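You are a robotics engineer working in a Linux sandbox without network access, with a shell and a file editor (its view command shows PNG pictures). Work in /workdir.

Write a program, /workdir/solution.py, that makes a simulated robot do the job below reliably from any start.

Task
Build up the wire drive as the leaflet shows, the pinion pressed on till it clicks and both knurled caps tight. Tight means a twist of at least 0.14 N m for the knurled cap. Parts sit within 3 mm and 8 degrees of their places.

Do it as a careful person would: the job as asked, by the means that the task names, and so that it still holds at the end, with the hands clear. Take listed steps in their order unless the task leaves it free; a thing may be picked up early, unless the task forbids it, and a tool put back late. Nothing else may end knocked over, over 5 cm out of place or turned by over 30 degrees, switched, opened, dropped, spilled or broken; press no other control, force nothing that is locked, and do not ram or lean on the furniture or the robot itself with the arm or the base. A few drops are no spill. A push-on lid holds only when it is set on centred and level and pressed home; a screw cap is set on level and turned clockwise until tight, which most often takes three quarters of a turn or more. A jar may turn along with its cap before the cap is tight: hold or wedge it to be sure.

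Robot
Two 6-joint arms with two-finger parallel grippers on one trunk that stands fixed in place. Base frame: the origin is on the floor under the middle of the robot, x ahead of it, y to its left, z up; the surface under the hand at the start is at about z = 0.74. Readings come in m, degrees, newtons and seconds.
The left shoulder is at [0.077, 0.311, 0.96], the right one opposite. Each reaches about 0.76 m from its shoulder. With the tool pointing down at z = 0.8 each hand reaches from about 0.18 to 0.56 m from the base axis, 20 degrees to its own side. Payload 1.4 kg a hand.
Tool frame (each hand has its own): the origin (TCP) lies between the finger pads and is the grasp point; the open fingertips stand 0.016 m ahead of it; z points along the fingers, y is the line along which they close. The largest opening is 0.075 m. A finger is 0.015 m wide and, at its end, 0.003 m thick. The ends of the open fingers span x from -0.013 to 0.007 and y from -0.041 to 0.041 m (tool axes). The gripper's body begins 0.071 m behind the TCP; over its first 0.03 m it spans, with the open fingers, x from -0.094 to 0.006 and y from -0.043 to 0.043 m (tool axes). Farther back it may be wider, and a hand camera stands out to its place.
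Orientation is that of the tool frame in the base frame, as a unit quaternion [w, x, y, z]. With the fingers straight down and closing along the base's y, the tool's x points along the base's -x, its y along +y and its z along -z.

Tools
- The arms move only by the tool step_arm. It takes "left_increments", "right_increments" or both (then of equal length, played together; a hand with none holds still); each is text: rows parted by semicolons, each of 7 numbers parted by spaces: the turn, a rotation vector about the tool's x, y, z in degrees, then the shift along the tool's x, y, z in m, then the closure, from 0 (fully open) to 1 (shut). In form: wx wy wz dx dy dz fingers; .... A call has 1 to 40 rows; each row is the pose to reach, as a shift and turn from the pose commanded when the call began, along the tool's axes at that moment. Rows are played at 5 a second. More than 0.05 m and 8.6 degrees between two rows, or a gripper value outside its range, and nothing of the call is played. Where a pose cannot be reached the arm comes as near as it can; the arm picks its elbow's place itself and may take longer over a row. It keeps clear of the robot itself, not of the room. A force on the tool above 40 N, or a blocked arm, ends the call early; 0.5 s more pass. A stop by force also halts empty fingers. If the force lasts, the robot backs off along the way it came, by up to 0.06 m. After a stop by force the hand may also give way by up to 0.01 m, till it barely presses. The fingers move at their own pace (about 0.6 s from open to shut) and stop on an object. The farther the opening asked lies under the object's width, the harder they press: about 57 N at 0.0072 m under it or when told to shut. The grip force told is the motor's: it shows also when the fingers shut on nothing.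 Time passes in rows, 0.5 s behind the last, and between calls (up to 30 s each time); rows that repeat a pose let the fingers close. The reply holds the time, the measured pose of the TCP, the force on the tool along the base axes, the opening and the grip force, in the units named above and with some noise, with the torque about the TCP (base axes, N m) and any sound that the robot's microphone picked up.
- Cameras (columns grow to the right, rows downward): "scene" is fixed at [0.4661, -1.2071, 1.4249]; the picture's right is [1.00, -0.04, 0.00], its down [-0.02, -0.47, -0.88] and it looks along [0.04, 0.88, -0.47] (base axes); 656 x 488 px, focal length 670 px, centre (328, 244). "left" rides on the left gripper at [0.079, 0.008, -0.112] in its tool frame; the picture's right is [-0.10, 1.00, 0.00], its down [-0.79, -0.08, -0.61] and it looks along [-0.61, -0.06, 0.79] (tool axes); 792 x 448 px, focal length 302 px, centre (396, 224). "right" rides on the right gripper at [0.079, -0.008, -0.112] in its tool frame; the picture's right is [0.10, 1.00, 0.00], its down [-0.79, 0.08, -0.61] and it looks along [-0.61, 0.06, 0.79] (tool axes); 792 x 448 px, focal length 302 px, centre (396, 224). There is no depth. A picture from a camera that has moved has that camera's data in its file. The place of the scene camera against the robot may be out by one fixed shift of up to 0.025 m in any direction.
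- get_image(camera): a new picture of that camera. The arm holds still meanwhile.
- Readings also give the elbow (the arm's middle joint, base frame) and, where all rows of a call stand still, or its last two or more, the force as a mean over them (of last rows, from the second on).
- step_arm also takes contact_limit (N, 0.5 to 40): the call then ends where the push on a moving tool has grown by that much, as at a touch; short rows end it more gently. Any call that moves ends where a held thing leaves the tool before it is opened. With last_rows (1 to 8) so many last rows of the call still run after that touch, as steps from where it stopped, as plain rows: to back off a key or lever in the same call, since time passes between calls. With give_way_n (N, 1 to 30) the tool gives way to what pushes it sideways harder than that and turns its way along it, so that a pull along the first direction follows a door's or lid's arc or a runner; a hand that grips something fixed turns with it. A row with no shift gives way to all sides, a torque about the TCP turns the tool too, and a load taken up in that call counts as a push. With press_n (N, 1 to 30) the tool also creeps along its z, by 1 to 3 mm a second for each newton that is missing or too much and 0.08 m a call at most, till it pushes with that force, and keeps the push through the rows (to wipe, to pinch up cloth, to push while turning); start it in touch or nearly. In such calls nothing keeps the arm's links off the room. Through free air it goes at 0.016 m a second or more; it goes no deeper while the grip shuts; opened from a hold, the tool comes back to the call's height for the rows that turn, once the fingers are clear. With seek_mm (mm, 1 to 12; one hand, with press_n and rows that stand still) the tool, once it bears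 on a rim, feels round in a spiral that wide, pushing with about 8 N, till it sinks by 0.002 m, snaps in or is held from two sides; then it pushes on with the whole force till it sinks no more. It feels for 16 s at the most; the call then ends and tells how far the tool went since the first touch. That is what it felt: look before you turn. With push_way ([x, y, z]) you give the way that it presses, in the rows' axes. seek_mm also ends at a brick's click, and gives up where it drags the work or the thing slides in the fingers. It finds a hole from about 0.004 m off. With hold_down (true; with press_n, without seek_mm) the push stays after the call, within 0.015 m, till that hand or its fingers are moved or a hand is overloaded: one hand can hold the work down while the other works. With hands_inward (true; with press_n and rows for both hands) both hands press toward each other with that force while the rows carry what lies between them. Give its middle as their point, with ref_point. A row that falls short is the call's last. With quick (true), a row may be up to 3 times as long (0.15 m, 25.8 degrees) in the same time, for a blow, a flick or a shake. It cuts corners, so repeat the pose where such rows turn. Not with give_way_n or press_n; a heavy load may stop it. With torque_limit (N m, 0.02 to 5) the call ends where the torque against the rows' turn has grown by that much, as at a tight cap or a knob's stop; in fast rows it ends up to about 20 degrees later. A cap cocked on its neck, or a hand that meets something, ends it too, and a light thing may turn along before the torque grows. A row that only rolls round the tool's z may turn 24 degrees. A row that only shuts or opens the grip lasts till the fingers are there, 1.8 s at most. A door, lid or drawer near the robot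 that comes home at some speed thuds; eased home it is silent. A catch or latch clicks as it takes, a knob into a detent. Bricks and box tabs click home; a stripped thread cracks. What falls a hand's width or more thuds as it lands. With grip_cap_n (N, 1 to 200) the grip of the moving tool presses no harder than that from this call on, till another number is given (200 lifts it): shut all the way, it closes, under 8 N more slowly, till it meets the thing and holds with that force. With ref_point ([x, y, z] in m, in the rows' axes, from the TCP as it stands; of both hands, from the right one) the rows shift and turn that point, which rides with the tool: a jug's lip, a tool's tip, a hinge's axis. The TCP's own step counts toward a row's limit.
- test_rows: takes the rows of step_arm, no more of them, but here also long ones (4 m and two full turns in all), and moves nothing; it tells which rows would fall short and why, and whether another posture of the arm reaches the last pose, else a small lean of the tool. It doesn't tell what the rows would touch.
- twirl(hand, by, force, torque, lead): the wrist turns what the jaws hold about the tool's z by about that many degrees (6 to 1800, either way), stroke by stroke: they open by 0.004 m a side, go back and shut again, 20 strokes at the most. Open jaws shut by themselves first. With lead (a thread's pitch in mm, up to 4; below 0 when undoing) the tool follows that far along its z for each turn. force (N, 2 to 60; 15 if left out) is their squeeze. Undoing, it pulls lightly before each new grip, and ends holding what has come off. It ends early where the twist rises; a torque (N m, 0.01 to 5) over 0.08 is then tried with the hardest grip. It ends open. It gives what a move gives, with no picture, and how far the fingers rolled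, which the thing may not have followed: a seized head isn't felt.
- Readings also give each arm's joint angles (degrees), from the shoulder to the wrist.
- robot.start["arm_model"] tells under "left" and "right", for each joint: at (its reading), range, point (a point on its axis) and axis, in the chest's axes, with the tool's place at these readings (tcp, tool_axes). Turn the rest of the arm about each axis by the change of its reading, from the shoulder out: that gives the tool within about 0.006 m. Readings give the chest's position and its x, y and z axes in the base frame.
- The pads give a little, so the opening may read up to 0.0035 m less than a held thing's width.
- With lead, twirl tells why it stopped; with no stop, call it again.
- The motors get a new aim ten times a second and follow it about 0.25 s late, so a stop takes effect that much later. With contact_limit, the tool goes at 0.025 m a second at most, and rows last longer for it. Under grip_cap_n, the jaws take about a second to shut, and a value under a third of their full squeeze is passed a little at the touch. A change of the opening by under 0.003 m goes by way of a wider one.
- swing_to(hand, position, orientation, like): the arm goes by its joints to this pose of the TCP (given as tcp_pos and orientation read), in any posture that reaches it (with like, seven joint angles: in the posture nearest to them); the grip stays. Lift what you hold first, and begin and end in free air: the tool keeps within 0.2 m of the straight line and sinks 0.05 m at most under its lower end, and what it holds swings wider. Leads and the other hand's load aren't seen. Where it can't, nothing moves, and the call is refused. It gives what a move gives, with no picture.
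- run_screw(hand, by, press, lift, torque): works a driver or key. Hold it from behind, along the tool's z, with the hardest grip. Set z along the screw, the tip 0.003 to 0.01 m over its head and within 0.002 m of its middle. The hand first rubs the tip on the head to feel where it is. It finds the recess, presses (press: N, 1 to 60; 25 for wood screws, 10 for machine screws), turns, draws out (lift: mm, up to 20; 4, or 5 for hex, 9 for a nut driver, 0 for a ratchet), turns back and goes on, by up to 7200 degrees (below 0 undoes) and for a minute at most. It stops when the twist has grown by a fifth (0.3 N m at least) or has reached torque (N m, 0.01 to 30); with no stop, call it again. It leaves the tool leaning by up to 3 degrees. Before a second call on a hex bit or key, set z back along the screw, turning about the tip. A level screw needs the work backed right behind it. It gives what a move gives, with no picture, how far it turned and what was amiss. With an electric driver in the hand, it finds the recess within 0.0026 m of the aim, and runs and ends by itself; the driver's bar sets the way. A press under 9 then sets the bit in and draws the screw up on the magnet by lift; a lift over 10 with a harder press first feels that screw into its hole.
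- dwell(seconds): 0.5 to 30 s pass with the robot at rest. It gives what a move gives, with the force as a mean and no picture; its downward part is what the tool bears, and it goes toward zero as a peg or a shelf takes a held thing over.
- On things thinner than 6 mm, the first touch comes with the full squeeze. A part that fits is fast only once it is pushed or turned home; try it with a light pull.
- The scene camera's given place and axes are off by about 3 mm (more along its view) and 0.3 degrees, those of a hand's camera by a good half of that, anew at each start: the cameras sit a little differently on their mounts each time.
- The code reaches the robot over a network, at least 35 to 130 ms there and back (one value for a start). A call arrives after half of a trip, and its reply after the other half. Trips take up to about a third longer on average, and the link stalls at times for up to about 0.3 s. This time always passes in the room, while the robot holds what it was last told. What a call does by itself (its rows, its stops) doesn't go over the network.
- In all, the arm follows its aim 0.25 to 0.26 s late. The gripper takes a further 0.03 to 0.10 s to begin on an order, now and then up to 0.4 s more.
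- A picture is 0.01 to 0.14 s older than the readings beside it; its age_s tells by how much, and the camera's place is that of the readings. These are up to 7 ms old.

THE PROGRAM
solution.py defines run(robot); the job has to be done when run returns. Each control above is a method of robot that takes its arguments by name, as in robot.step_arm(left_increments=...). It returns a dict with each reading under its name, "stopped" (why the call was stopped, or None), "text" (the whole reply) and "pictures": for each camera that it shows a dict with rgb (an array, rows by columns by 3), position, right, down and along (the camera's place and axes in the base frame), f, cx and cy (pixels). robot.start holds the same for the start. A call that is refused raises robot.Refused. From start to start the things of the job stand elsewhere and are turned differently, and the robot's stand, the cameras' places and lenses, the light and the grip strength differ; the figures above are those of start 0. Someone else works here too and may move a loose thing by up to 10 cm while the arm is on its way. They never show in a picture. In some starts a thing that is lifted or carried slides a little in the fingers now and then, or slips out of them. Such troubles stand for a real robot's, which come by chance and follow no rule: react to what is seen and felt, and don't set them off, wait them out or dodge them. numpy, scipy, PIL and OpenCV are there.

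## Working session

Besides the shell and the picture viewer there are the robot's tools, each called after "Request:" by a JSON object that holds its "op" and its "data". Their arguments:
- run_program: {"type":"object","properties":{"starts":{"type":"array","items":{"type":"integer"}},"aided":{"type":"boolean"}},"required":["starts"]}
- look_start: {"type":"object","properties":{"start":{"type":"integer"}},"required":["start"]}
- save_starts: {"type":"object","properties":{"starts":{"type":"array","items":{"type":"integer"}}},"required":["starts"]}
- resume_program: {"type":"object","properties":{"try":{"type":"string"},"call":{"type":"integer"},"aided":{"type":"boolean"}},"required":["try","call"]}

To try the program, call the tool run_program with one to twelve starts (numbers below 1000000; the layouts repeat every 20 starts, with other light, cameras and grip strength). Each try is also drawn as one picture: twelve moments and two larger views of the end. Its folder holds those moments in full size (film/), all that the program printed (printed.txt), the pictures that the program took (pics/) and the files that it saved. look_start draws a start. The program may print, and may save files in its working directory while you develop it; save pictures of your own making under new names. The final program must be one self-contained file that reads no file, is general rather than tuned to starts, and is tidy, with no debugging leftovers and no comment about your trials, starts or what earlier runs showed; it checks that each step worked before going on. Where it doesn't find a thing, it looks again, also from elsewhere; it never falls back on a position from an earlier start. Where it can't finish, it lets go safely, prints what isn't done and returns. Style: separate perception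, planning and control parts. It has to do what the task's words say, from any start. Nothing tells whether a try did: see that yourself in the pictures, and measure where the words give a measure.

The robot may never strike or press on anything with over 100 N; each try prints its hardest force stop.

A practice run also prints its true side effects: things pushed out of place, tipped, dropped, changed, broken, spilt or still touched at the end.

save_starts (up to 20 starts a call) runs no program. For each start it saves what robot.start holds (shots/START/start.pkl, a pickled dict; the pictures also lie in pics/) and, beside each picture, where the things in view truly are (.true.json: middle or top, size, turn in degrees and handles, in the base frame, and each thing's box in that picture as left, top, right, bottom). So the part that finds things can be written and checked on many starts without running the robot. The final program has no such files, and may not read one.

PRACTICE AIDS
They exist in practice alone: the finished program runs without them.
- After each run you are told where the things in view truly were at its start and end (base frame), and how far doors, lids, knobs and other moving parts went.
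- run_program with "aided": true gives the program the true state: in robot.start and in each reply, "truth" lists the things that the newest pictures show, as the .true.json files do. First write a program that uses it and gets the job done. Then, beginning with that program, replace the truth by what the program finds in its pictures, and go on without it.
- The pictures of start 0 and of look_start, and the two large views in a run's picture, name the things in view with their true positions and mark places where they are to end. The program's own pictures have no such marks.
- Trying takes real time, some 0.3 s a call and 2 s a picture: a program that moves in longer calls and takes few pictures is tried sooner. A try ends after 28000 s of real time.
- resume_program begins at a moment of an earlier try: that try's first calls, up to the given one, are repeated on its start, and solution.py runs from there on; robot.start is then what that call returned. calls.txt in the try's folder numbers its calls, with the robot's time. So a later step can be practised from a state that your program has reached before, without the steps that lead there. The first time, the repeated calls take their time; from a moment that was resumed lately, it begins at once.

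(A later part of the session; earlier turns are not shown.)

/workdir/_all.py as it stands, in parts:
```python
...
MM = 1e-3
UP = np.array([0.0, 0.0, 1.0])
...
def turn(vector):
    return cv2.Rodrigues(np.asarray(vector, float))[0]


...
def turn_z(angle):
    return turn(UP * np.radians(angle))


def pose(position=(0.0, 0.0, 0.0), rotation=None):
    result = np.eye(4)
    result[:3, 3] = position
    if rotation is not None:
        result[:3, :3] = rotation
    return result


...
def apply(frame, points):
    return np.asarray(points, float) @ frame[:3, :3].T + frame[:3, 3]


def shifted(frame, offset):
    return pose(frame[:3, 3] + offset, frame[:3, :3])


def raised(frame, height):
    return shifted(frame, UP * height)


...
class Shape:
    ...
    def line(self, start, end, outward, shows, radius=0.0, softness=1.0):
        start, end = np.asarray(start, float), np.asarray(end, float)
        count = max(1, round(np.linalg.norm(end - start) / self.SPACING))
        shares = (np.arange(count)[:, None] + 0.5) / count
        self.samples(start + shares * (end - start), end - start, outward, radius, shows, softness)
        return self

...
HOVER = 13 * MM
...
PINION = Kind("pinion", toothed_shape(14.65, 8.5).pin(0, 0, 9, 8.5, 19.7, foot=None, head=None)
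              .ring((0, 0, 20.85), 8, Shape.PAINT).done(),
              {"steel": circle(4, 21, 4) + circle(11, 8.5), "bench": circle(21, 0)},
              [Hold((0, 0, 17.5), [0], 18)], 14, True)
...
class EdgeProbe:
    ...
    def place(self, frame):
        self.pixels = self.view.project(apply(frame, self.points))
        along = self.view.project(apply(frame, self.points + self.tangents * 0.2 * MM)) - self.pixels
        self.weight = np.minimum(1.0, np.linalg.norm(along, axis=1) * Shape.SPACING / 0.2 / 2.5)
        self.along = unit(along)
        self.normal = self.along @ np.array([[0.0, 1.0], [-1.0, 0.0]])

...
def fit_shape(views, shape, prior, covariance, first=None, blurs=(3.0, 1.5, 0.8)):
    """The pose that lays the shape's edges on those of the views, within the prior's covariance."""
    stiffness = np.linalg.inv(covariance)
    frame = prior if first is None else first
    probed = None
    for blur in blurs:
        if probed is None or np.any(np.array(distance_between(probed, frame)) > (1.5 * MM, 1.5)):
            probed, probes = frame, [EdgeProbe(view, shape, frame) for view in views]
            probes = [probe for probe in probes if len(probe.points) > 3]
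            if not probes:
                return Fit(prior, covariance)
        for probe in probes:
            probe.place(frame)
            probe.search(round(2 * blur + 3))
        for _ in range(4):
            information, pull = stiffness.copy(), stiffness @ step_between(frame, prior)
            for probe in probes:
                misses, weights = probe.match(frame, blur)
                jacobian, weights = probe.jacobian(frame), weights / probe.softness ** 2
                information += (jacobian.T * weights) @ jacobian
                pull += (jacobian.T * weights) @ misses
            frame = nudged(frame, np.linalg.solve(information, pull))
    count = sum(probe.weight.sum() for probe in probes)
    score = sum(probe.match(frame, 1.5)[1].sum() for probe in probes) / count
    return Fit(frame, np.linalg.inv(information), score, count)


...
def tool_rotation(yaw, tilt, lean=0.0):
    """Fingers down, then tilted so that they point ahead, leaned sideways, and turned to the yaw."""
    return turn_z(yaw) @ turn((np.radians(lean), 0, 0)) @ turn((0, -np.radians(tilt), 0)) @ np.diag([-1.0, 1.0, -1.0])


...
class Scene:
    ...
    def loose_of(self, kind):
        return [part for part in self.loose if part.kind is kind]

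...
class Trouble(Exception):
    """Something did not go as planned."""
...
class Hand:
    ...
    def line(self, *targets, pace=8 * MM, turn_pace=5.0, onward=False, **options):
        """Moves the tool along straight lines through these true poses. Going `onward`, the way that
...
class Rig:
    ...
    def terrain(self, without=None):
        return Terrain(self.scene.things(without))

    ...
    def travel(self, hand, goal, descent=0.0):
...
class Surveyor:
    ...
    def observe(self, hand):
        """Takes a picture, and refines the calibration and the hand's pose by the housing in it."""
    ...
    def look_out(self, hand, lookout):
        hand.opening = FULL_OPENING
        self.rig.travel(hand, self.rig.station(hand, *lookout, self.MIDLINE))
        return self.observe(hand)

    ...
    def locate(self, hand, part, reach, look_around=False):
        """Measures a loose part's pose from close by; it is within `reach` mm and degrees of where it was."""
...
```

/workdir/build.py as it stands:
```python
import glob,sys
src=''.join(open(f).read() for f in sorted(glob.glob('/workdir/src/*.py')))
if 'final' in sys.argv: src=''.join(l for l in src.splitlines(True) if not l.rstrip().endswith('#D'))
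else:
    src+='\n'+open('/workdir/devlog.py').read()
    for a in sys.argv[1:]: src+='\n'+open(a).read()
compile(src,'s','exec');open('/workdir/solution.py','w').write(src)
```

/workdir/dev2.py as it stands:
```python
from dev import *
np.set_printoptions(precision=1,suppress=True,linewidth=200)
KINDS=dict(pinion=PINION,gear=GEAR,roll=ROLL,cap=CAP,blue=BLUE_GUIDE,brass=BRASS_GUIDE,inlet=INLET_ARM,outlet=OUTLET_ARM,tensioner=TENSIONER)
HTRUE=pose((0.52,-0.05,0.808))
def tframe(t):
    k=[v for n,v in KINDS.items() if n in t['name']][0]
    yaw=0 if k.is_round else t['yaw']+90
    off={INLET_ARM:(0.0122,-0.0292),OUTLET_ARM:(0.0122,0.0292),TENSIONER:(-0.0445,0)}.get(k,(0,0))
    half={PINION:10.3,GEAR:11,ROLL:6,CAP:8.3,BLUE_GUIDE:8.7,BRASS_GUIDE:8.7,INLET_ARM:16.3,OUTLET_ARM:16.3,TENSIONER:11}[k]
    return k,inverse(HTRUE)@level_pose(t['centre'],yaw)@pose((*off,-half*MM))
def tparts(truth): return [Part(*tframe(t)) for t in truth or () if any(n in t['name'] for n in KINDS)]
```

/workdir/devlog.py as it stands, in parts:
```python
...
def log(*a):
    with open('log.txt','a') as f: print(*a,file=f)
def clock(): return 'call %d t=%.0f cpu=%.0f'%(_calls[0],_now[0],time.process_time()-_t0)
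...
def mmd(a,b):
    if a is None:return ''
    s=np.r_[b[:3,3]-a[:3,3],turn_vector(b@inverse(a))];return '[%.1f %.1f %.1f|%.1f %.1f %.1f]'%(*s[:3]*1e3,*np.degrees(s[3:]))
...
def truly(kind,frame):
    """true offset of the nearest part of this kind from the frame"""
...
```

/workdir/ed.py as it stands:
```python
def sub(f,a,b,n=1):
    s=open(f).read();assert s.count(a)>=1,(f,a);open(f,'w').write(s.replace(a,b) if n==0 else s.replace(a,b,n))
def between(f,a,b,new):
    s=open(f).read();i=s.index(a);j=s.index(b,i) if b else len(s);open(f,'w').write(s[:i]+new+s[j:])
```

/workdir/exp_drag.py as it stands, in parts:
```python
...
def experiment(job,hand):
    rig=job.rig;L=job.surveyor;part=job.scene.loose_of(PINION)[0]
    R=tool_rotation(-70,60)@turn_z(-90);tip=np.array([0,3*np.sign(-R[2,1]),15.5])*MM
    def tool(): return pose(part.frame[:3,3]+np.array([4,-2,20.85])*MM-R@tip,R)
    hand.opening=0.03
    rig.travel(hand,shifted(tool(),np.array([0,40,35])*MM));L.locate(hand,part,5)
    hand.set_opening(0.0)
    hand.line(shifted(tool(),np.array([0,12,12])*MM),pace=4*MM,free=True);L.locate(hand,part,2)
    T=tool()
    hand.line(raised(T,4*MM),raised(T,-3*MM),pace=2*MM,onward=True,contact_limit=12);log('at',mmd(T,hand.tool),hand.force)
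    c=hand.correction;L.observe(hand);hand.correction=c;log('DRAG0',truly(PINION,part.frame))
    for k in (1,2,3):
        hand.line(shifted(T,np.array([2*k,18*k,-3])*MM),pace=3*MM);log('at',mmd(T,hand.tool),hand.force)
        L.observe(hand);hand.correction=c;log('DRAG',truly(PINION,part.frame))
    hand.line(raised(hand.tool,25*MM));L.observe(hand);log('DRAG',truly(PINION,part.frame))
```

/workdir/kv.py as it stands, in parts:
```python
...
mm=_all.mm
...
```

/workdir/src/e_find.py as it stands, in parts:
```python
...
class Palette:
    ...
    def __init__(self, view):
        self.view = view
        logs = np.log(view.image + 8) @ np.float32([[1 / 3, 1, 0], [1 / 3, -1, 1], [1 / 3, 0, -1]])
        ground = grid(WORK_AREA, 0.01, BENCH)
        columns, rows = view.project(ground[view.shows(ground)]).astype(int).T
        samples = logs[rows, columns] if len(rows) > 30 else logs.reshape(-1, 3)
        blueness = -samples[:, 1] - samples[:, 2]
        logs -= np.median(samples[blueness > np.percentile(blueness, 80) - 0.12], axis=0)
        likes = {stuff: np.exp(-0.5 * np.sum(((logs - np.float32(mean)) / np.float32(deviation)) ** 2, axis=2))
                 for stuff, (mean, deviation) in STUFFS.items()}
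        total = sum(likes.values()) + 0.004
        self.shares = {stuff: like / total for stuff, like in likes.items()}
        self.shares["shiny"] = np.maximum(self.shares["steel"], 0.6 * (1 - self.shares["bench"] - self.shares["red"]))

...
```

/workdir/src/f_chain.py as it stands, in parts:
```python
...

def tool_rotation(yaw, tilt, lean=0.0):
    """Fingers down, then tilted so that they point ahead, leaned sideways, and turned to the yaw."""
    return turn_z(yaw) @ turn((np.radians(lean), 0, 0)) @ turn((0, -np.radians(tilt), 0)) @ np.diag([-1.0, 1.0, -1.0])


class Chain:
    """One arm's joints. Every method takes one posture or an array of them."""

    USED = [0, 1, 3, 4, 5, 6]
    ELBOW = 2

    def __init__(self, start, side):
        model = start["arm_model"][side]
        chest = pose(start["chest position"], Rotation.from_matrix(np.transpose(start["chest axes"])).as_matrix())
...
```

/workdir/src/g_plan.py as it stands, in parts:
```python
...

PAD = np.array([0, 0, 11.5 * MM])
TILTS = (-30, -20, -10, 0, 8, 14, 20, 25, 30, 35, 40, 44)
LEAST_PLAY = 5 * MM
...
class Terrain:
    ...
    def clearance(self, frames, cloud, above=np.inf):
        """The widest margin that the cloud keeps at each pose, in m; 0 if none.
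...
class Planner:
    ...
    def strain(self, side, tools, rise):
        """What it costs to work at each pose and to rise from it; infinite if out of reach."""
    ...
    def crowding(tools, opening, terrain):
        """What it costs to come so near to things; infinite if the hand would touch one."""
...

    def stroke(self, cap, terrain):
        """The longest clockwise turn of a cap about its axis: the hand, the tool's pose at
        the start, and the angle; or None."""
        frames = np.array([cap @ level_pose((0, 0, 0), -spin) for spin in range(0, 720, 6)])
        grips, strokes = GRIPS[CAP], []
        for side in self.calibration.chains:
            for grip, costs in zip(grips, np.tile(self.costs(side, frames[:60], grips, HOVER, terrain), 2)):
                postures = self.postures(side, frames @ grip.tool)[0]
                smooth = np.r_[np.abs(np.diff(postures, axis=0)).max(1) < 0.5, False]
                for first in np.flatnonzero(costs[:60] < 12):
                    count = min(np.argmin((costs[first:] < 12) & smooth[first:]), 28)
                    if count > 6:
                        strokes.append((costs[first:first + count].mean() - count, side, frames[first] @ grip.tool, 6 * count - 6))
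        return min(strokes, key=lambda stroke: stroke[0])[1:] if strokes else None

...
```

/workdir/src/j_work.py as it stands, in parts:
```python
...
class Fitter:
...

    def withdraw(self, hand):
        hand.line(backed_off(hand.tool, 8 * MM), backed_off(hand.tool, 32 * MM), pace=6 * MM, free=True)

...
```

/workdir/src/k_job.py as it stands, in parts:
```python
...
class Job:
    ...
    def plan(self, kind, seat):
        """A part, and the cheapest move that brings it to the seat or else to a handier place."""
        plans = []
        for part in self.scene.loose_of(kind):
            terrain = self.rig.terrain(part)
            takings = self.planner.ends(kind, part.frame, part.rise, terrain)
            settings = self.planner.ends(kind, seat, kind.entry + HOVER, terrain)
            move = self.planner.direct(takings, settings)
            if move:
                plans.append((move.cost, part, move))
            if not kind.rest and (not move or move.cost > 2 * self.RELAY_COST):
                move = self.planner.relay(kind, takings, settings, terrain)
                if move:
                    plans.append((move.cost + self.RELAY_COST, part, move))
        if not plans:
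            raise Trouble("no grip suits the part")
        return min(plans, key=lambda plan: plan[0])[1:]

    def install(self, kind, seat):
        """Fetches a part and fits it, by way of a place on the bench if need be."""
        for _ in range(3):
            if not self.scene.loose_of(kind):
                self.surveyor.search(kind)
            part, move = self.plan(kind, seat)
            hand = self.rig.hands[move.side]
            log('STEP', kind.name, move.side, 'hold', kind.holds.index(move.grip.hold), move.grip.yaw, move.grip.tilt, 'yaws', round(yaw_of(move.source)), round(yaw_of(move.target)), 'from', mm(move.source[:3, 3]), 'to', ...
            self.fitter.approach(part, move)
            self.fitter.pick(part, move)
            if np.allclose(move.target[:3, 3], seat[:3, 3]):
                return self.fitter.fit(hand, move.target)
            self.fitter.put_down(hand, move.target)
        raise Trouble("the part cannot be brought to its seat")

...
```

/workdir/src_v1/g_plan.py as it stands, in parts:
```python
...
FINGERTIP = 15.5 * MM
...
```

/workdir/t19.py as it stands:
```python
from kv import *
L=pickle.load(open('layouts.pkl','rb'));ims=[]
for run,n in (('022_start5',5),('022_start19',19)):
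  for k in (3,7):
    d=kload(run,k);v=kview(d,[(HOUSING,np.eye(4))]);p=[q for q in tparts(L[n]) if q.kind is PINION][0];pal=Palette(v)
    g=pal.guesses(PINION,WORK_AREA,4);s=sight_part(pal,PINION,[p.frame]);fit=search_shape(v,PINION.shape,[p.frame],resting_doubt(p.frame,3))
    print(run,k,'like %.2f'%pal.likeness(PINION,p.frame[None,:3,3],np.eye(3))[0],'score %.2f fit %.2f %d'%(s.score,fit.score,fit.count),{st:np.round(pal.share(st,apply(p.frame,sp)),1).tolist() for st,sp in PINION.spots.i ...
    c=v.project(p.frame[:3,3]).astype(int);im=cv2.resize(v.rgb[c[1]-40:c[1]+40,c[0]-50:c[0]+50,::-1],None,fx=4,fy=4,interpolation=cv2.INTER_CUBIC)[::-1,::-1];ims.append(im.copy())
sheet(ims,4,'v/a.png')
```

View /workdir/v/a.png

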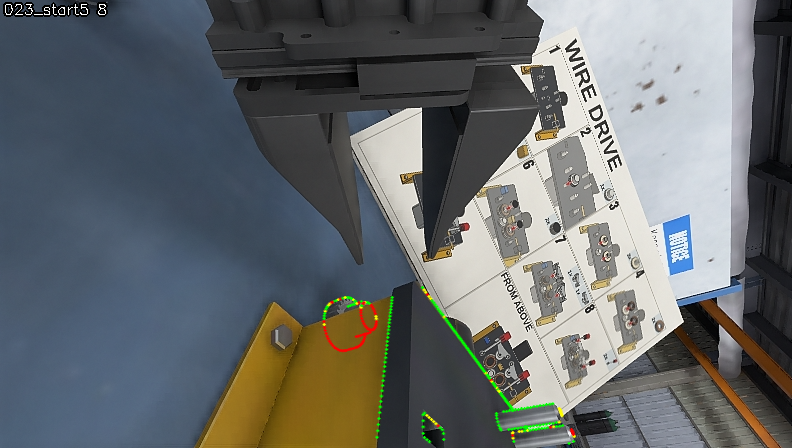

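```bash
cd /workdir && python - <<'E'
from ed import *
sub('exp_drag.py',"L.locate(hand,part,5)","L.observe(hand)")
sub('exp_drag.py',"L.locate(hand,part,2)","L.observe(hand)")
sub('exp_drag.py',"hand.line(raised(hand.tool,25*MM));L.observe(hand);","hand.line(raised(hand.tool,25*MM));L.look_out(hand,L.LOOKOUTS[-1]);")
E
python build.py exp_drag.py
```

```text
(no output)
```

Request:
{"op": "run_program", "data": {"starts": [5], "aided": true}}

```text
start 5: the program ran to its end; ended at 73 s after 30 calls; force stops 0; side effects: none; picture: runs/024_start5/film.png
truly, at the start (base frame, m): brass wire guide middle [0.49, -0.235, 0.766], turned -90.0 degrees; blue wire guide middle [0.49, -0.295, 0.766], turned -90.0 degrees; drive gear middle [0.38, 0.168, 0.751], turned -104.0 degrees; feed roll middle [0.457, 0.003, 0.746], turned -59.0 degrees; inlet pressure arm middle [0.571, -0.249, 0.756], turned -83.0 degrees; tensioner middle [0.439, -0.38, 0.751], turned 175.0 degrees; drive gear middle [0.507, 0.289, 0.751], turned -106.0 degrees; feed roll middle [0.642, 0.228, 0.746], turned -54.0 degrees; outlet pressure arm middle [0.602, -0.399, 0.756], turned -86.0 degrees; tensioner middle [0.512, -0.408, 0.751], turned 161.0 degrees; motor pinion middle [0.611, 0.026, 0.75], turned -116.0 degrees; knurled cap middle [0.535, 0.201, 0.748], turned -65.0 degrees; knurled cap middle [0.707, 0.298, 0.748], turned -121.0 degrees
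truly, at the end (base frame, m): brass wire guide middle [0.49, -0.235, 0.766], turned -90.0 degrees; blue wire guide middle [0.49, -0.295, 0.766], turned -90.0 degrees; drive gear middle [0.38, 0.168, 0.751], turned -104.0 degrees; feed roll middle [0.457, 0.003, 0.746], turned -59.0 degrees; inlet pressure arm middle [0.571, -0.249, 0.756], turned -83.0 degrees; tensioner middle [0.439, -0.38, 0.751], turned 175.0 degrees; drive gear middle [0.507, 0.289, 0.751], turned -106.0 degrees; feed roll middle [0.642, 0.228, 0.746], turned -54.0 degrees; outlet pressure arm middle [0.602, -0.399, 0.756], turned -86.0 degrees; tensioner middle [0.512, -0.408, 0.751], turned 161.0 degrees; motor pinion middle [0.611, 0.028, 0.75], turned -117.0 degrees; knurled cap middle [0.535, 0.201, 0.748], turned -65.0 degrees; knurled cap middle [0.707, 0.298, 0.748], turned -121.0 degrees; leaflet middle [0.81, -0.143, 0.873], turned -109.0 degrees
```

```bash
cd /workdir && export OMP_NUM_THREADS=1 OPENBLAS_NUM_THREADS=1; awk '/have pinion/,0' runs/024_start5/log.txt | cut -c1-200; python kv.py 024_start5 9 10 11 12 -s4
```

```text
have pinion 0.37 [ 89.9  76.6 -68. ] TRUE [ 1.1 -0.6 -0.3] yaw -26 tilt 0
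    l rows 18  miss [-0.9 -0.2 -1.1] F [-4.1  0.7  1.5] T [-2. -6.  1.] gap 30.5 
  housing 0.78 183 [2.8 2.2 0.6|0.1 -0.2 0.2]
  pic 8 call 16 t=51 cpu=26
    l rows 1  miss [ 0.3 -0.5  0.3] F [-3.5  0.5  0.4] T [ 2. -2.  1.] gap 0.1 
    l rows 9  miss [-1.9  0.7  1.4] F [-2.9  1.1  1. ] T [-3.  5. -4.] gap 0.1 
  housing 0.79 225 [-1.3 -2.6 0.4|-0.1 0.2 -0.2]
  pic 9 call 19 t=55 cpu=26
    l rows 14 {'contact_limit': 12} miss [-0.9 -0.5  2.4] F [-2.8  1.4  1.7] T [ 1. -2. -5.] gap 0.1 
at [0.3 -1.9 -2.1|-0.0 0.0 -0.1] [-2.8  1.4  1.7]
  housing 0.80 239 [-0.4 -1.9 0.4|-0.2 0.4 -0.2]
  pic 10 call 21 t=59 cpu=26
DRAG0 
    l rows 7  miss [-0.4 -1.3  1.6] F [-2.4 -0.2 -0.6] T [-5. -4.  1.] gap 0.1 
at [1.7 16.6 -1.4|-0.7 -0.3 -0.0] [-2.4 -0.2 -0.6]
  housing 0.81 229 [1.8 0.9 0.9|-0.1 0.2 -0.0]
  pic 11 call 23 t=61 cpu=27
DRAG TRUE [ 1.1  1.4 -0.3] yaw -27 tilt 0
    l rows 7  miss [ 0.2 -0.3 -0.1] F [ 2.8 -0.3 -0.4] T [-1. -4.  5.] gap 0.1 
at [4.2 35.7 -3.1|0.2 -0.1 0.3] [ 2.8 -0.3 -0.4]
  housing 0.81 181 [1.3 0.7 0.8|-0.1 0.2 -0.0]
  pic 12 call 25 t=64 cpu=27
DRAG TRUE [ 1.1  1.4 -0.3] yaw -27 tilt 0
    l rows 7  miss [ 1.3 -0.9  1.5] F [-3.6  0.4  1.1] T [ 4. -1.  3.] gap 0.1 
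at [7.3 53.1 -1.6|0.1 -0.2 0.2] [-3.6  0.4  1.1]
  housing 0.79 110 [0.8 0.1 -0.2|-0.1 0.1 0.1]
  pic 13 call 27 t=66 cpu=27
DRAG TRUE [ 1.1  1.4 -0.3] yaw -27 tilt 0
    l rows 4  miss [-1.3 -0.8 -2. ] F [-1.1 -0.3 -0.6] T [ 5. -2. -4.] gap 0.1 
    l rows 18  miss [-1.4 -0.3 -2.1] F [ 3.6 -0.3  0.3] T [0. 1. 4.] gap 74.4 
  housing 0.88 188 [-0.4 0.3 0.6|0.2 0.1 -0.3]
  pic 14 call 30 t=73 cpu=28
DRAG TRUE [ 1.1  1.4 -0.3] yaw -27 tilt 0
END call 30 t=73 cpu=28
```

View /workdir/v/a.png

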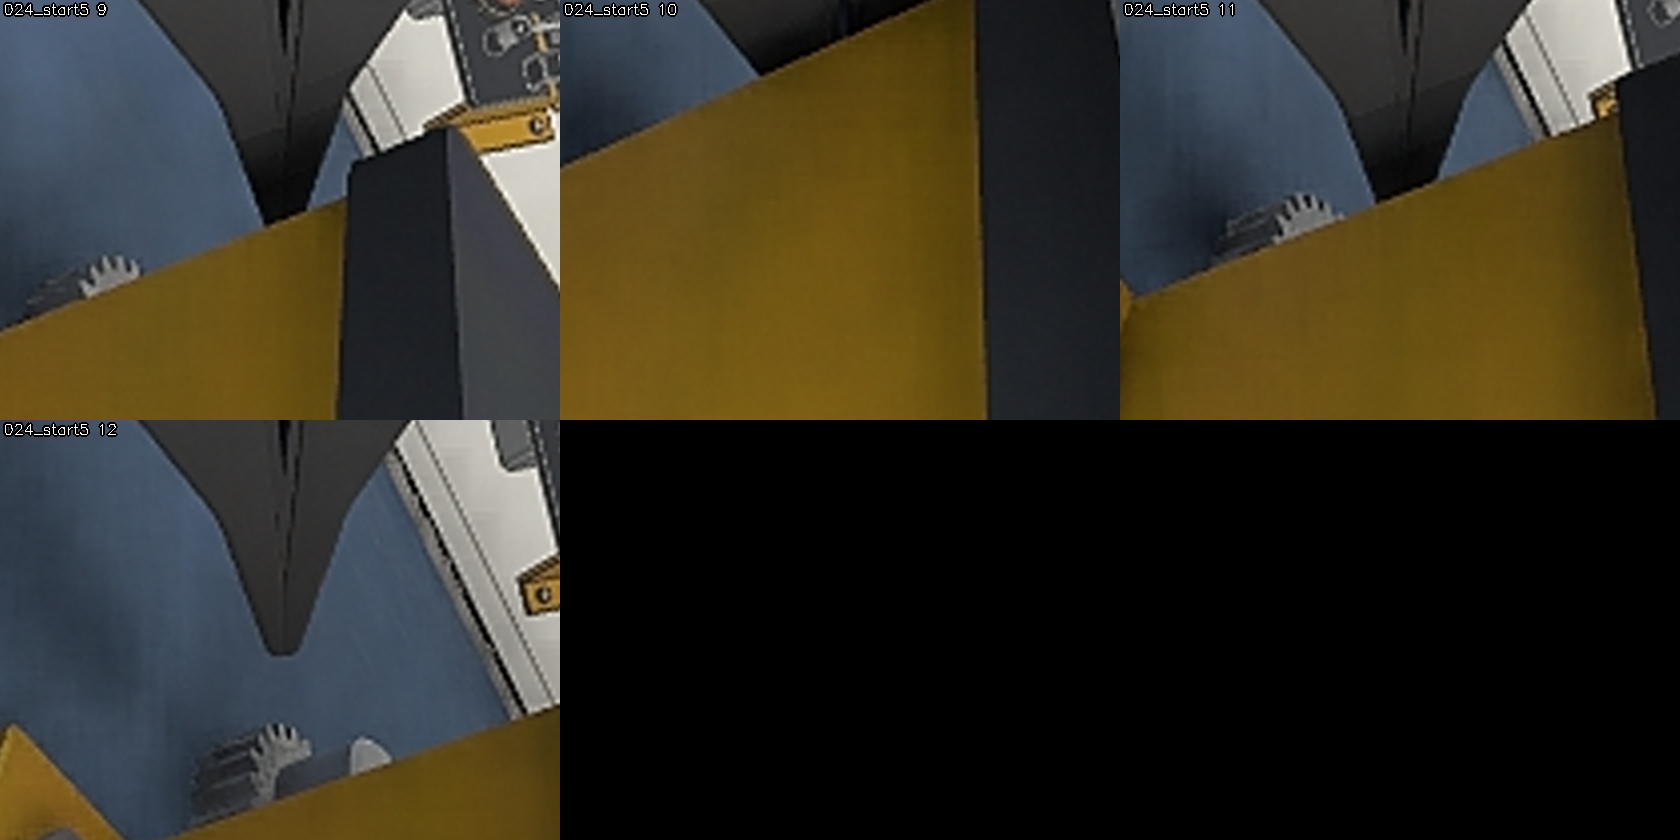

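```bash
cd /workdir && cat > exp_drag2.py <<'E'
def experiment(job,hand):
    rig=job.rig;L=job.surveyor;part=job.scene.loose_of(PINION)[0]
    R=tool_rotation(-70,60)@turn_z(-90);tip=np.array([0,3*np.sign(-R[2,1]),15.5])*MM
    T=pose(part.frame[:3,3]+np.array([4,-2,20.85])*MM-R@tip,R);c=hand.correction
    hand.line(raised(T,4*MM),raised(T,0),pace=2*MM,onward=True)
    for dz in (2,4,6,8):
        hand.line(raised(T,-dz*MM));log('at',dz,mmd(T,hand.tool),hand.force)
    for k in (1,2,3,4):
        hand.line(shifted(T,np.array([1*k,10*k,-8])*MM),pace=2*MM);log('at',mmd(T,hand.tool),hand.force)
        L.observe(hand);hand.correction=c;log('DRAG',truly(PINION,part.frame))
    hand.line(raised(hand.tool,25*MM));L.look_out(hand,L.LOOKOUTS[-1]);log('DRAG',truly(PINION,part.frame))
E
python res.py 024_start5 9 exp_drag2.py
```

```text
resume 024_start5 call 19
```

Request:
{"op": "resume_program", "data": {"try": "024_start5", "call": 19, "aided": true}}

```text
start 5: the program ran to its end; ended at 78 s after 17 calls; force stops 0; side effects: none; picture: runs/025_start5/film.png
truly, at the start (base frame, m): brass wire guide middle [0.49, -0.235, 0.766], turned -90.0 degrees; blue wire guide middle [0.49, -0.295, 0.766], turned -90.0 degrees; drive gear middle [0.38, 0.168, 0.751], turned -104.0 degrees; feed roll middle [0.457, 0.003, 0.746], turned -59.0 degrees; inlet pressure arm middle [0.571, -0.249, 0.756], turned -83.0 degrees; tensioner middle [0.439, -0.38, 0.751], turned 175.0 degrees; drive gear middle [0.507, 0.289, 0.751], turned -106.0 degrees; feed roll middle [0.642, 0.228, 0.746], turned -54.0 degrees; outlet pressure arm middle [0.602, -0.399, 0.756], turned -86.0 degrees; tensioner middle [0.512, -0.408, 0.751], turned 161.0 degrees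; motor pinion middle [0.611, 0.026, 0.75], turned -116.0 degrees; knurled cap middle [0.535, 0.201, 0.748], turned -65.0 degrees; knurled cap middle [0.707, 0.298, 0.748], turned -121.0 degrees
truly, at the end (base frame, m): brass wire guide middle [0.49, -0.235, 0.766], turned -90.0 degrees; blue wire guide middle [0.49, -0.295, 0.766], turned -90.0 degrees; drive gear middle [0.38, 0.168, 0.751], turned -104.0 degrees; feed roll middle [0.457, 0.003, 0.746], turned -59.0 degrees; inlet pressure arm middle [0.571, -0.249, 0.756], turned -83.0 degrees; tensioner middle [0.439, -0.38, 0.751], turned 175.0 degrees; drive gear middle [0.507, 0.289, 0.751], turned -106.0 degrees; feed roll middle [0.642, 0.228, 0.746], turned -54.0 degrees; outlet pressure arm middle [0.602, -0.399, 0.756], turned -86.0 degrees; tensioner middle [0.512, -0.408, 0.751], turned 161.0 degrees; motor pinion middle [0.611, 0.027, 0.75], turned -116.0 degrees; knurled cap middle [0.535, 0.201, 0.748], turned -65.0 degrees; knurled cap middle [0.707, 0.298, 0.748], turned -121.0 degrees; leaflet middle [0.81, -0.143, 0.873], turned -109.0 degrees
```

```bash
cd /workdir && cat runs/025*/log.txt | grep -v -E "housing|pic|rows" | cut -c1-200
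```

```text
at 2 [-1.0 0.2 -1.3|-0.0 0.1 -0.3] [1.9 0.2 0.8]
at 4 [0.0 -0.5 -1.7|-0.2 -0.2 -0.2] [ 0.5 -0.1  0.7]
at 6 [0.1 -0.2 -2.5|-0.3 -0.3 -0.4] [-3.4  0.9  2.2]
at 8 [0.7 -0.6 -2.6|-0.5 -0.3 -0.4] [0.2 0.9 2. ]
at [2.3 6.9 -2.7|-0.9 -0.3 -0.1] [ 0.  -0.5  1. ]
DRAG TRUE [ 1.1  0.4 -0.3] yaw -26 tilt 0
at [2.3 18.4 -5.2|-0.6 -0.1 -0.3] [-4.   1.   1.2]
DRAG TRUE [ 1.1  0.4 -0.3] yaw -26 tilt 0
at [4.1 28.2 -6.6|-0.2 -0.2 0.0] [ 0.7 -0.6  0.6]
DRAG TRUE [ 1.1  0.4 -0.3] yaw -26 tilt 0
at [5.4 39.0 -7.7|0.0 -0.2 0.3] [ 0.1 -0.3  0.4]
DRAG TRUE [ 1.1  0.4 -0.3] yaw -26 tilt 0
DRAG TRUE [ 1.1  0.4 -0.3] yaw -26 tilt 0
END call 36 t=78 cpu=2
```

```bash
cd /workdir && python - <<'E'
from ed import *
sub('exp_drag2.py',"tool_rotation(-70,60)","tool_rotation(-70,57)")
sub('exp_drag2.py',"np.array([4,-2,20.85])*MM-R@tip,R)","np.array([7,-15,17.5])*MM-R@tip,R)")
sub('exp_drag2.py',"hand.line(raised(T,4*MM),raised(T,0)","hand.line(raised(T,9*MM),raised(T,0)")
sub('exp_drag2.py',"(2,4,6,8)","(3,6)")
sub('exp_drag2.py',"np.array([1*k,10*k,-8])","np.array([0*k,12*k,-6])")
E
python res.py 024_start5 9 exp_drag2.py
```

```text
resume 024_start5 call 19
```

Request:
{"op": "resume_program", "data": {"try": "024_start5", "call": 19, "aided": true}}

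```text
start 5: the program ran to its end; ended at 79 s after 15 calls; force stops 0; side effects: none; picture: runs/026_start5/film.png
truly, at the start (base frame, m): brass wire guide middle [0.49, -0.235, 0.766], turned -90.0 degrees; blue wire guide middle [0.49, -0.295, 0.766], turned -90.0 degrees; drive gear middle [0.38, 0.168, 0.751], turned -104.0 degrees; feed roll middle [0.457, 0.003, 0.746], turned -59.0 degrees; inlet pressure arm middle [0.571, -0.249, 0.756], turned -83.0 degrees; tensioner middle [0.439, -0.38, 0.751], turned 175.0 degrees; drive gear middle [0.507, 0.289, 0.751], turned -106.0 degrees; feed roll middle [0.642, 0.228, 0.746], turned -54.0 degrees; outlet pressure arm middle [0.602, -0.399, 0.756], turned -86.0 degrees; tensioner middle [0.512, -0.408, 0.751], turned 161.0 degrees; motor pinion middle [0.611, 0.026, 0.75], turned -116.0 degrees; knurled cap middle [0.535, 0.201, 0.748], turned -65.0 degrees; knurled cap middle [0.707, 0.298, 0.748], turned -121.0 degrees
truly, at the end (base frame, m): brass wire guide middle [0.49, -0.235, 0.766], turned -90.0 degrees; blue wire guide middle [0.49, -0.295, 0.766], turned -90.0 degrees; drive gear middle [0.38, 0.168, 0.751], turned -104.0 degrees; feed roll middle [0.457, 0.003, 0.746], turned -59.0 degrees; inlet pressure arm middle [0.571, -0.249, 0.756], turned -83.0 degrees; tensioner middle [0.439, -0.38, 0.751], turned 175.0 degrees; drive gear middle [0.507, 0.289, 0.751], turned -106.0 degrees; feed roll middle [0.642, 0.228, 0.746], turned -54.0 degrees; outlet pressure arm middle [0.602, -0.399, 0.756], turned -86.0 degrees; tensioner middle [0.512, -0.408, 0.751], turned 161.0 degrees; motor pinion middle [0.61, 0.062, 0.75], turned -116.0 degrees; knurled cap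 middle [0.535, 0.201, 0.748], turned -65.0 degrees; knurled cap middle [0.707, 0.298, 0.748], turned -121.0 degrees; leaflet middle [0.81, -0.143, 0.873], turned -109.0 degrees
```

```bash
cd /workdir && cat runs/026*/log.txt | grep -v -E "housing|pic|rows" | cut -c1-200
```

```text
at 3 [1.0 -0.3 0.6|-0.5 -0.6 0.0] [0.7 0.  1.8]
at 6 [0.9 -0.0 -1.9|-0.5 -0.6 -0.0] [-1.7  1.6  2.1]
at [1.0 8.6 -1.6|-1.2 -0.4 -0.1] [-2.6 -0.4  2.4]
DRAG TRUE [ 0.1  4.4 -0.3] yaw -27 tilt 0
at [0.5 19.6 -0.6|-1.7 -0.5 -0.3] [ 3.  -1.4  0.4]
DRAG TRUE [-0.9 14.4 -0.3] yaw -27 tilt 0
at [0.1 31.0 -0.3|-1.7 -0.5 -0.4] [ 3.7 -1.3  0.9]
DRAG TRUE [-0.9 24.4 -0.3] yaw -26 tilt 0
at [0.2 43.7 -0.2|-1.7 -0.3 -0.5] [-2.2 -0.7  2.2]
DRAG TRUE [ 0.1 35.4 -0.3] yaw -26 tilt 0
DRAG TRUE [ 0.1 35.4 -0.3] yaw -26 tilt 0
END call 34 t=78 cpu=2
```

```bash
cd /workdir && export OMP_NUM_THREADS=1 OPENBLAS_NUM_THREADS=1; cat > e1.py <<'E'
from ed import *
f='src/f_chain.py'
between(f,'def tool_rotation','class Chain','''def tool_rotation(yaw, tilt):
    """Fingers down, then tilted so that they point ahead, and turned to the yaw."""
    return turn_z(yaw) @ turn((0, -np.radians(tilt), 0)) @ np.diag([-1.0, 1.0, -1.0])


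''')
f='src/g_plan.py'
sub(f,'35, 40, 44)','35, 40, 44, 50, 55)')
sub(f,'''PAD = np.array([0, 0, 11.5 * MM])
''','''PAD, FINGERTIP = np.array([0, 0, 11.5 * MM]), np.array([0, 0, 15.5 * MM])
''')
sub(f,'''    def stroke(self, cap, terrain):''','''    def hook(self, part, terrain):
        """How to draw out a part that no grip suits: the hand, the tool's pose with its shut fingers
        laid flat over the part's far upper edge, and the pull; or None."""
        body = apply(part.frame, part.kind.shape.cloud)
        crown = body[body[:, 2] > body[:, 2].max() - 2 * MM]
        middle, shares, hooks = np.r_[crown[:, :2].mean(0), body[:, 2].max()], np.linspace(0, 1, 5), []
        for heading, veer in itertools.product(range(-100, 101, 5), (-20, 0, 20)):
            pull = turn_z(heading + veer) @ (-60 * MM, 0, 0)
            free = terrain.clearance(np.array([pose(share * pull + UP * MM) for share in shares]), body, 0.0)
            if free.min() < min(free[0], 3 * MM):
                continue
            ahead, aside, _ = ((crown - middle) @ turn_z(heading)).T
            tip = middle + turn_z(heading) @ (ahead[np.abs(aside) < 7 * MM].max(initial=0) + 9 * MM, 0, 0)
            rotations = [tool_rotation(heading, tilt) @ turn_z(roll) for tilt in (45, 52, 58) for roll in (-90, 90)]
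            tools = np.array([pose(tip + share * pull - r @ FINGERTIP, r) for r in rotations for share in shares])
            for side in self.calibration.chains:
                costs = self.strain(side, tools, HOVER)
                costs[np.isfinite(costs)] += self.crowding(tools[np.isfinite(costs)], 0.0, terrain)
                for tool, way in zip(tools[::len(shares)], costs.reshape(len(rotations), -1)):
                    hooks.append((way.mean() + 0.1 * abs(veer) - 0.5 * free[-1] / MM, side, tool, pull))
        return min((hook for hook in hooks if np.isfinite(hook[0])), key=lambda hook: hook[0], default=[None])[1:]

    def stroke(self, cap, terrain):''')
f='src/j_work.py'
sub(f,'''    def withdraw(self, hand):''','''    def draw_out(self, part):
        """Slides a part along the bench with the shut fingers, to where it may be gripped."""
        hook = self.planner.hook(part, self.rig.terrain(part))
        if not hook:
            self.scene.loose.remove(part)
            raise Trouble("no grip suits the part")
        side, tool, pull = hook
        log('HOOK', part.kind.name, side, mm(part.frame[:3, 3]), mm(pull), clock()) #D
        hand = self.rig.hands[side]
        hand.opening = 1 * MM
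        self.rig.travel(hand, shifted(raised(tool, 25 * MM), pull / 2))
        self.surveyor.observe(hand)
        hand.line(raised(tool, 12 * MM), pace=4 * MM, free=True)
        self.surveyor.observe(hand)
        pressed = raised(tool, -6 * MM)
        hand.line(pressed, shifted(pressed, pull), pace=2.5 * MM, contact_limit=20)
        part.frame = shifted(part.frame, (hand.tool - tool)[:3, 3] * (0.85, 0.85, 0))
        part.score = min(part.score, 0.25)
        hand.line(raised(hand.tool, 25 * MM), pace=4 * MM, free=True)

    def withdraw(self, hand):''')
f='src/k_job.py'
sub(f,'''        """A part, and the cheapest move that brings it to the seat or else to a handier place."""''','''        """A part, and the cheapest move that brings it to the seat or else to a handier place, if any does."""''')
sub(f,'''        plans = []
''','''        plans = [(np.inf, max(self.scene.loose_of(kind), key=lambda part: part.score), None)]
''')
sub(f,'''        if not plans:
            raise Trouble("no grip suits the part")
''','')
sub(f,'''            hand = self.rig.hands[move.side]
            log(''','''            if not move:
                self.fitter.draw_out(part)
                continue
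            hand = self.rig.hands[move.side]
            log(''')
sub(f,'for _ in range(3):','for _ in range(4):')
f='src/e_find.py'
sub(f,'''        likes = {stuff:''','''        benchlike = np.exp(-0.5 * np.sum((logs / np.float32((0.45, 0.04, 0.04))) ** 2, axis=2))
        light, cover = (cv2.blur(cv2.blur(layer, (45, 45)), (45, 45)) for layer in (logs[..., 0] * benchlike, benchlike))
        logs[..., 0] -= light / (cover + 0.05)
        likes = {stuff:''')
E
cp src/e_find.py /tmp/e_find_old.py; (timeout 280 python ts.py '012*' '018*' '020*' > /tmp/old.out &) ; sleep 3; python e1.py && python build.py && python t19.py | cut -c1-70; timeout 280 python ts.py '012*' '018*' '020*' > /tmp/new.out; cat /tmp/old.out; echo; cat /tmp/new.out
```

```text
022_start5 3 like 0.31 score 0.17 fit 0.64 23 {'steel': [0.5, 0.0, 0.8
022_start5 7 like 0.73 score 0.57 fit 0.77 49 {'steel': [0.80000001192
022_start19 3 like 0.30 score 0.19 fit 0.69 22 {'steel': [0.6000000238
022_start19 7 like 0.69 score 0.54 fit 0.80 48 {'steel': [0.8999999761
Traceback (most recent call last):
  File "/workdir/ts.py", line 10, in <module>
    run=dd[5:];job=rigfor(run);D=[kload(run,i) for i in range(1,13)];t=time.time()
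                   ~~~~~~^^^^^
  File "/workdir/ts.py", line 6, in rigfor
    r=Rb();r.start=pickle.load(open(glob.glob('runs/'+run)[0]+'/start.pkl','rb'));return Job(r)
                               ~~~~^^^^^^^^^^^^^^^^^^^^^^^^^^^^^^^^^^^^^^^^^^^^^
FileNotFoundError: [Errno 2] No such file or directory: 'runs/012_start1/start.pkl'
Traceback (most recent call last):
  File "/workdir/ts.py", line 10, in <module>
    run=dd[5:];job=rigfor(run);D=[kload(run,i) for i in range(1,13)];t=time.time()
                   ~~~~~~^^^^^
  File "/workdir/ts.py", line 6, in rigfor
    r=Rb();r.start=pickle.load(open(glob.glob('runs/'+run)[0]+'/start.pkl','rb'));return Job(r)
                               ~~~~^^^^^^^^^^^^^^^^^^^^^^^^^^^^^^^^^^^^^^^^^^^^^
FileNotFoundError: [Errno 2] No such file or directory: 'runs/012_start1/start.pkl'
```

```bash
cd /workdir && ls && wc -l src/* && cat build.py ed.py
```

```text
__pycache__
_all.py
_res.py
arm_fit.py
ba0.py
base.py
build.py
crop.py
dev.py
dev2.py
devlog.py
e1.py
ed.py
exp_cap.py
exp_drag.py
exp_drag2.py
exp_fric.py
exp_seek.py
exp_survey.py
find_test.out
find_test.py
fing_fit.py
fr.py
hdata.pkl
hdata.py
intr.py
kd.pkl
kin.py
kinfit.py
kinfit2.py
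kv.py
lay.py
layouts.pkl
miss.py
mont.py
ortho.py
part_fit.py
parts_view.py
pfit.py
pics
plate.pkl
plate2.pkl
plate2.py
plate_fit.py
res.py
runs
sdata.py
shots
show.py
sk.py
solution.py
src
src_v1
start0
sv.py
t1.py
t10.py
t11.py
t12.py
t13.py
t14.py
t15.py
t16.py
t17.py
t18.py
t19.py
t2.py
t20.py
t3.py
t3a.out
t3b.out
t4.py
t5.py
t6.py
t7.py
t8.py
t9.py
ts.py
v
  125 src/a_geometry.py
  165 src/b_shape.py
  191 src/c_models.py
  220 src/d_fit.py
  127 src/e_find.py
  156 src/f_chain.py
  294 src/g_plan.py
  195 src/h_hand.py
  112 src/i_look.py
  213 src/j_work.py
   84 src/k_job.py
 1882 total
import glob,sys
src=''.join(open(f).read() for f in sorted(glob.glob('/workdir/src/*.py')))
if 'final' in sys.argv: src=''.join(l for l in src.splitlines(True) if not l.rstrip().endswith('#D'))
else:
    src+='\n'+open('/workdir/devlog.py').read()
    for a in sys.argv[1:]: src+='\n'+open(a).read()
compile(src,'s','exec');open('/workdir/solution.py','w').write(src)
def sub(f,a,b,n=1):
    s=open(f).read();assert s.count(a)>=1,(f,a);open(f,'w').write(s.replace(a,b) if n==0 else s.replace(a,b,n))
def between(f,a,b,new):
    s=open(f).read();i=s.index(a);j=s.index(b,i) if b else len(s);open(f,'w').write(s[:i]+new+s[j:])
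```

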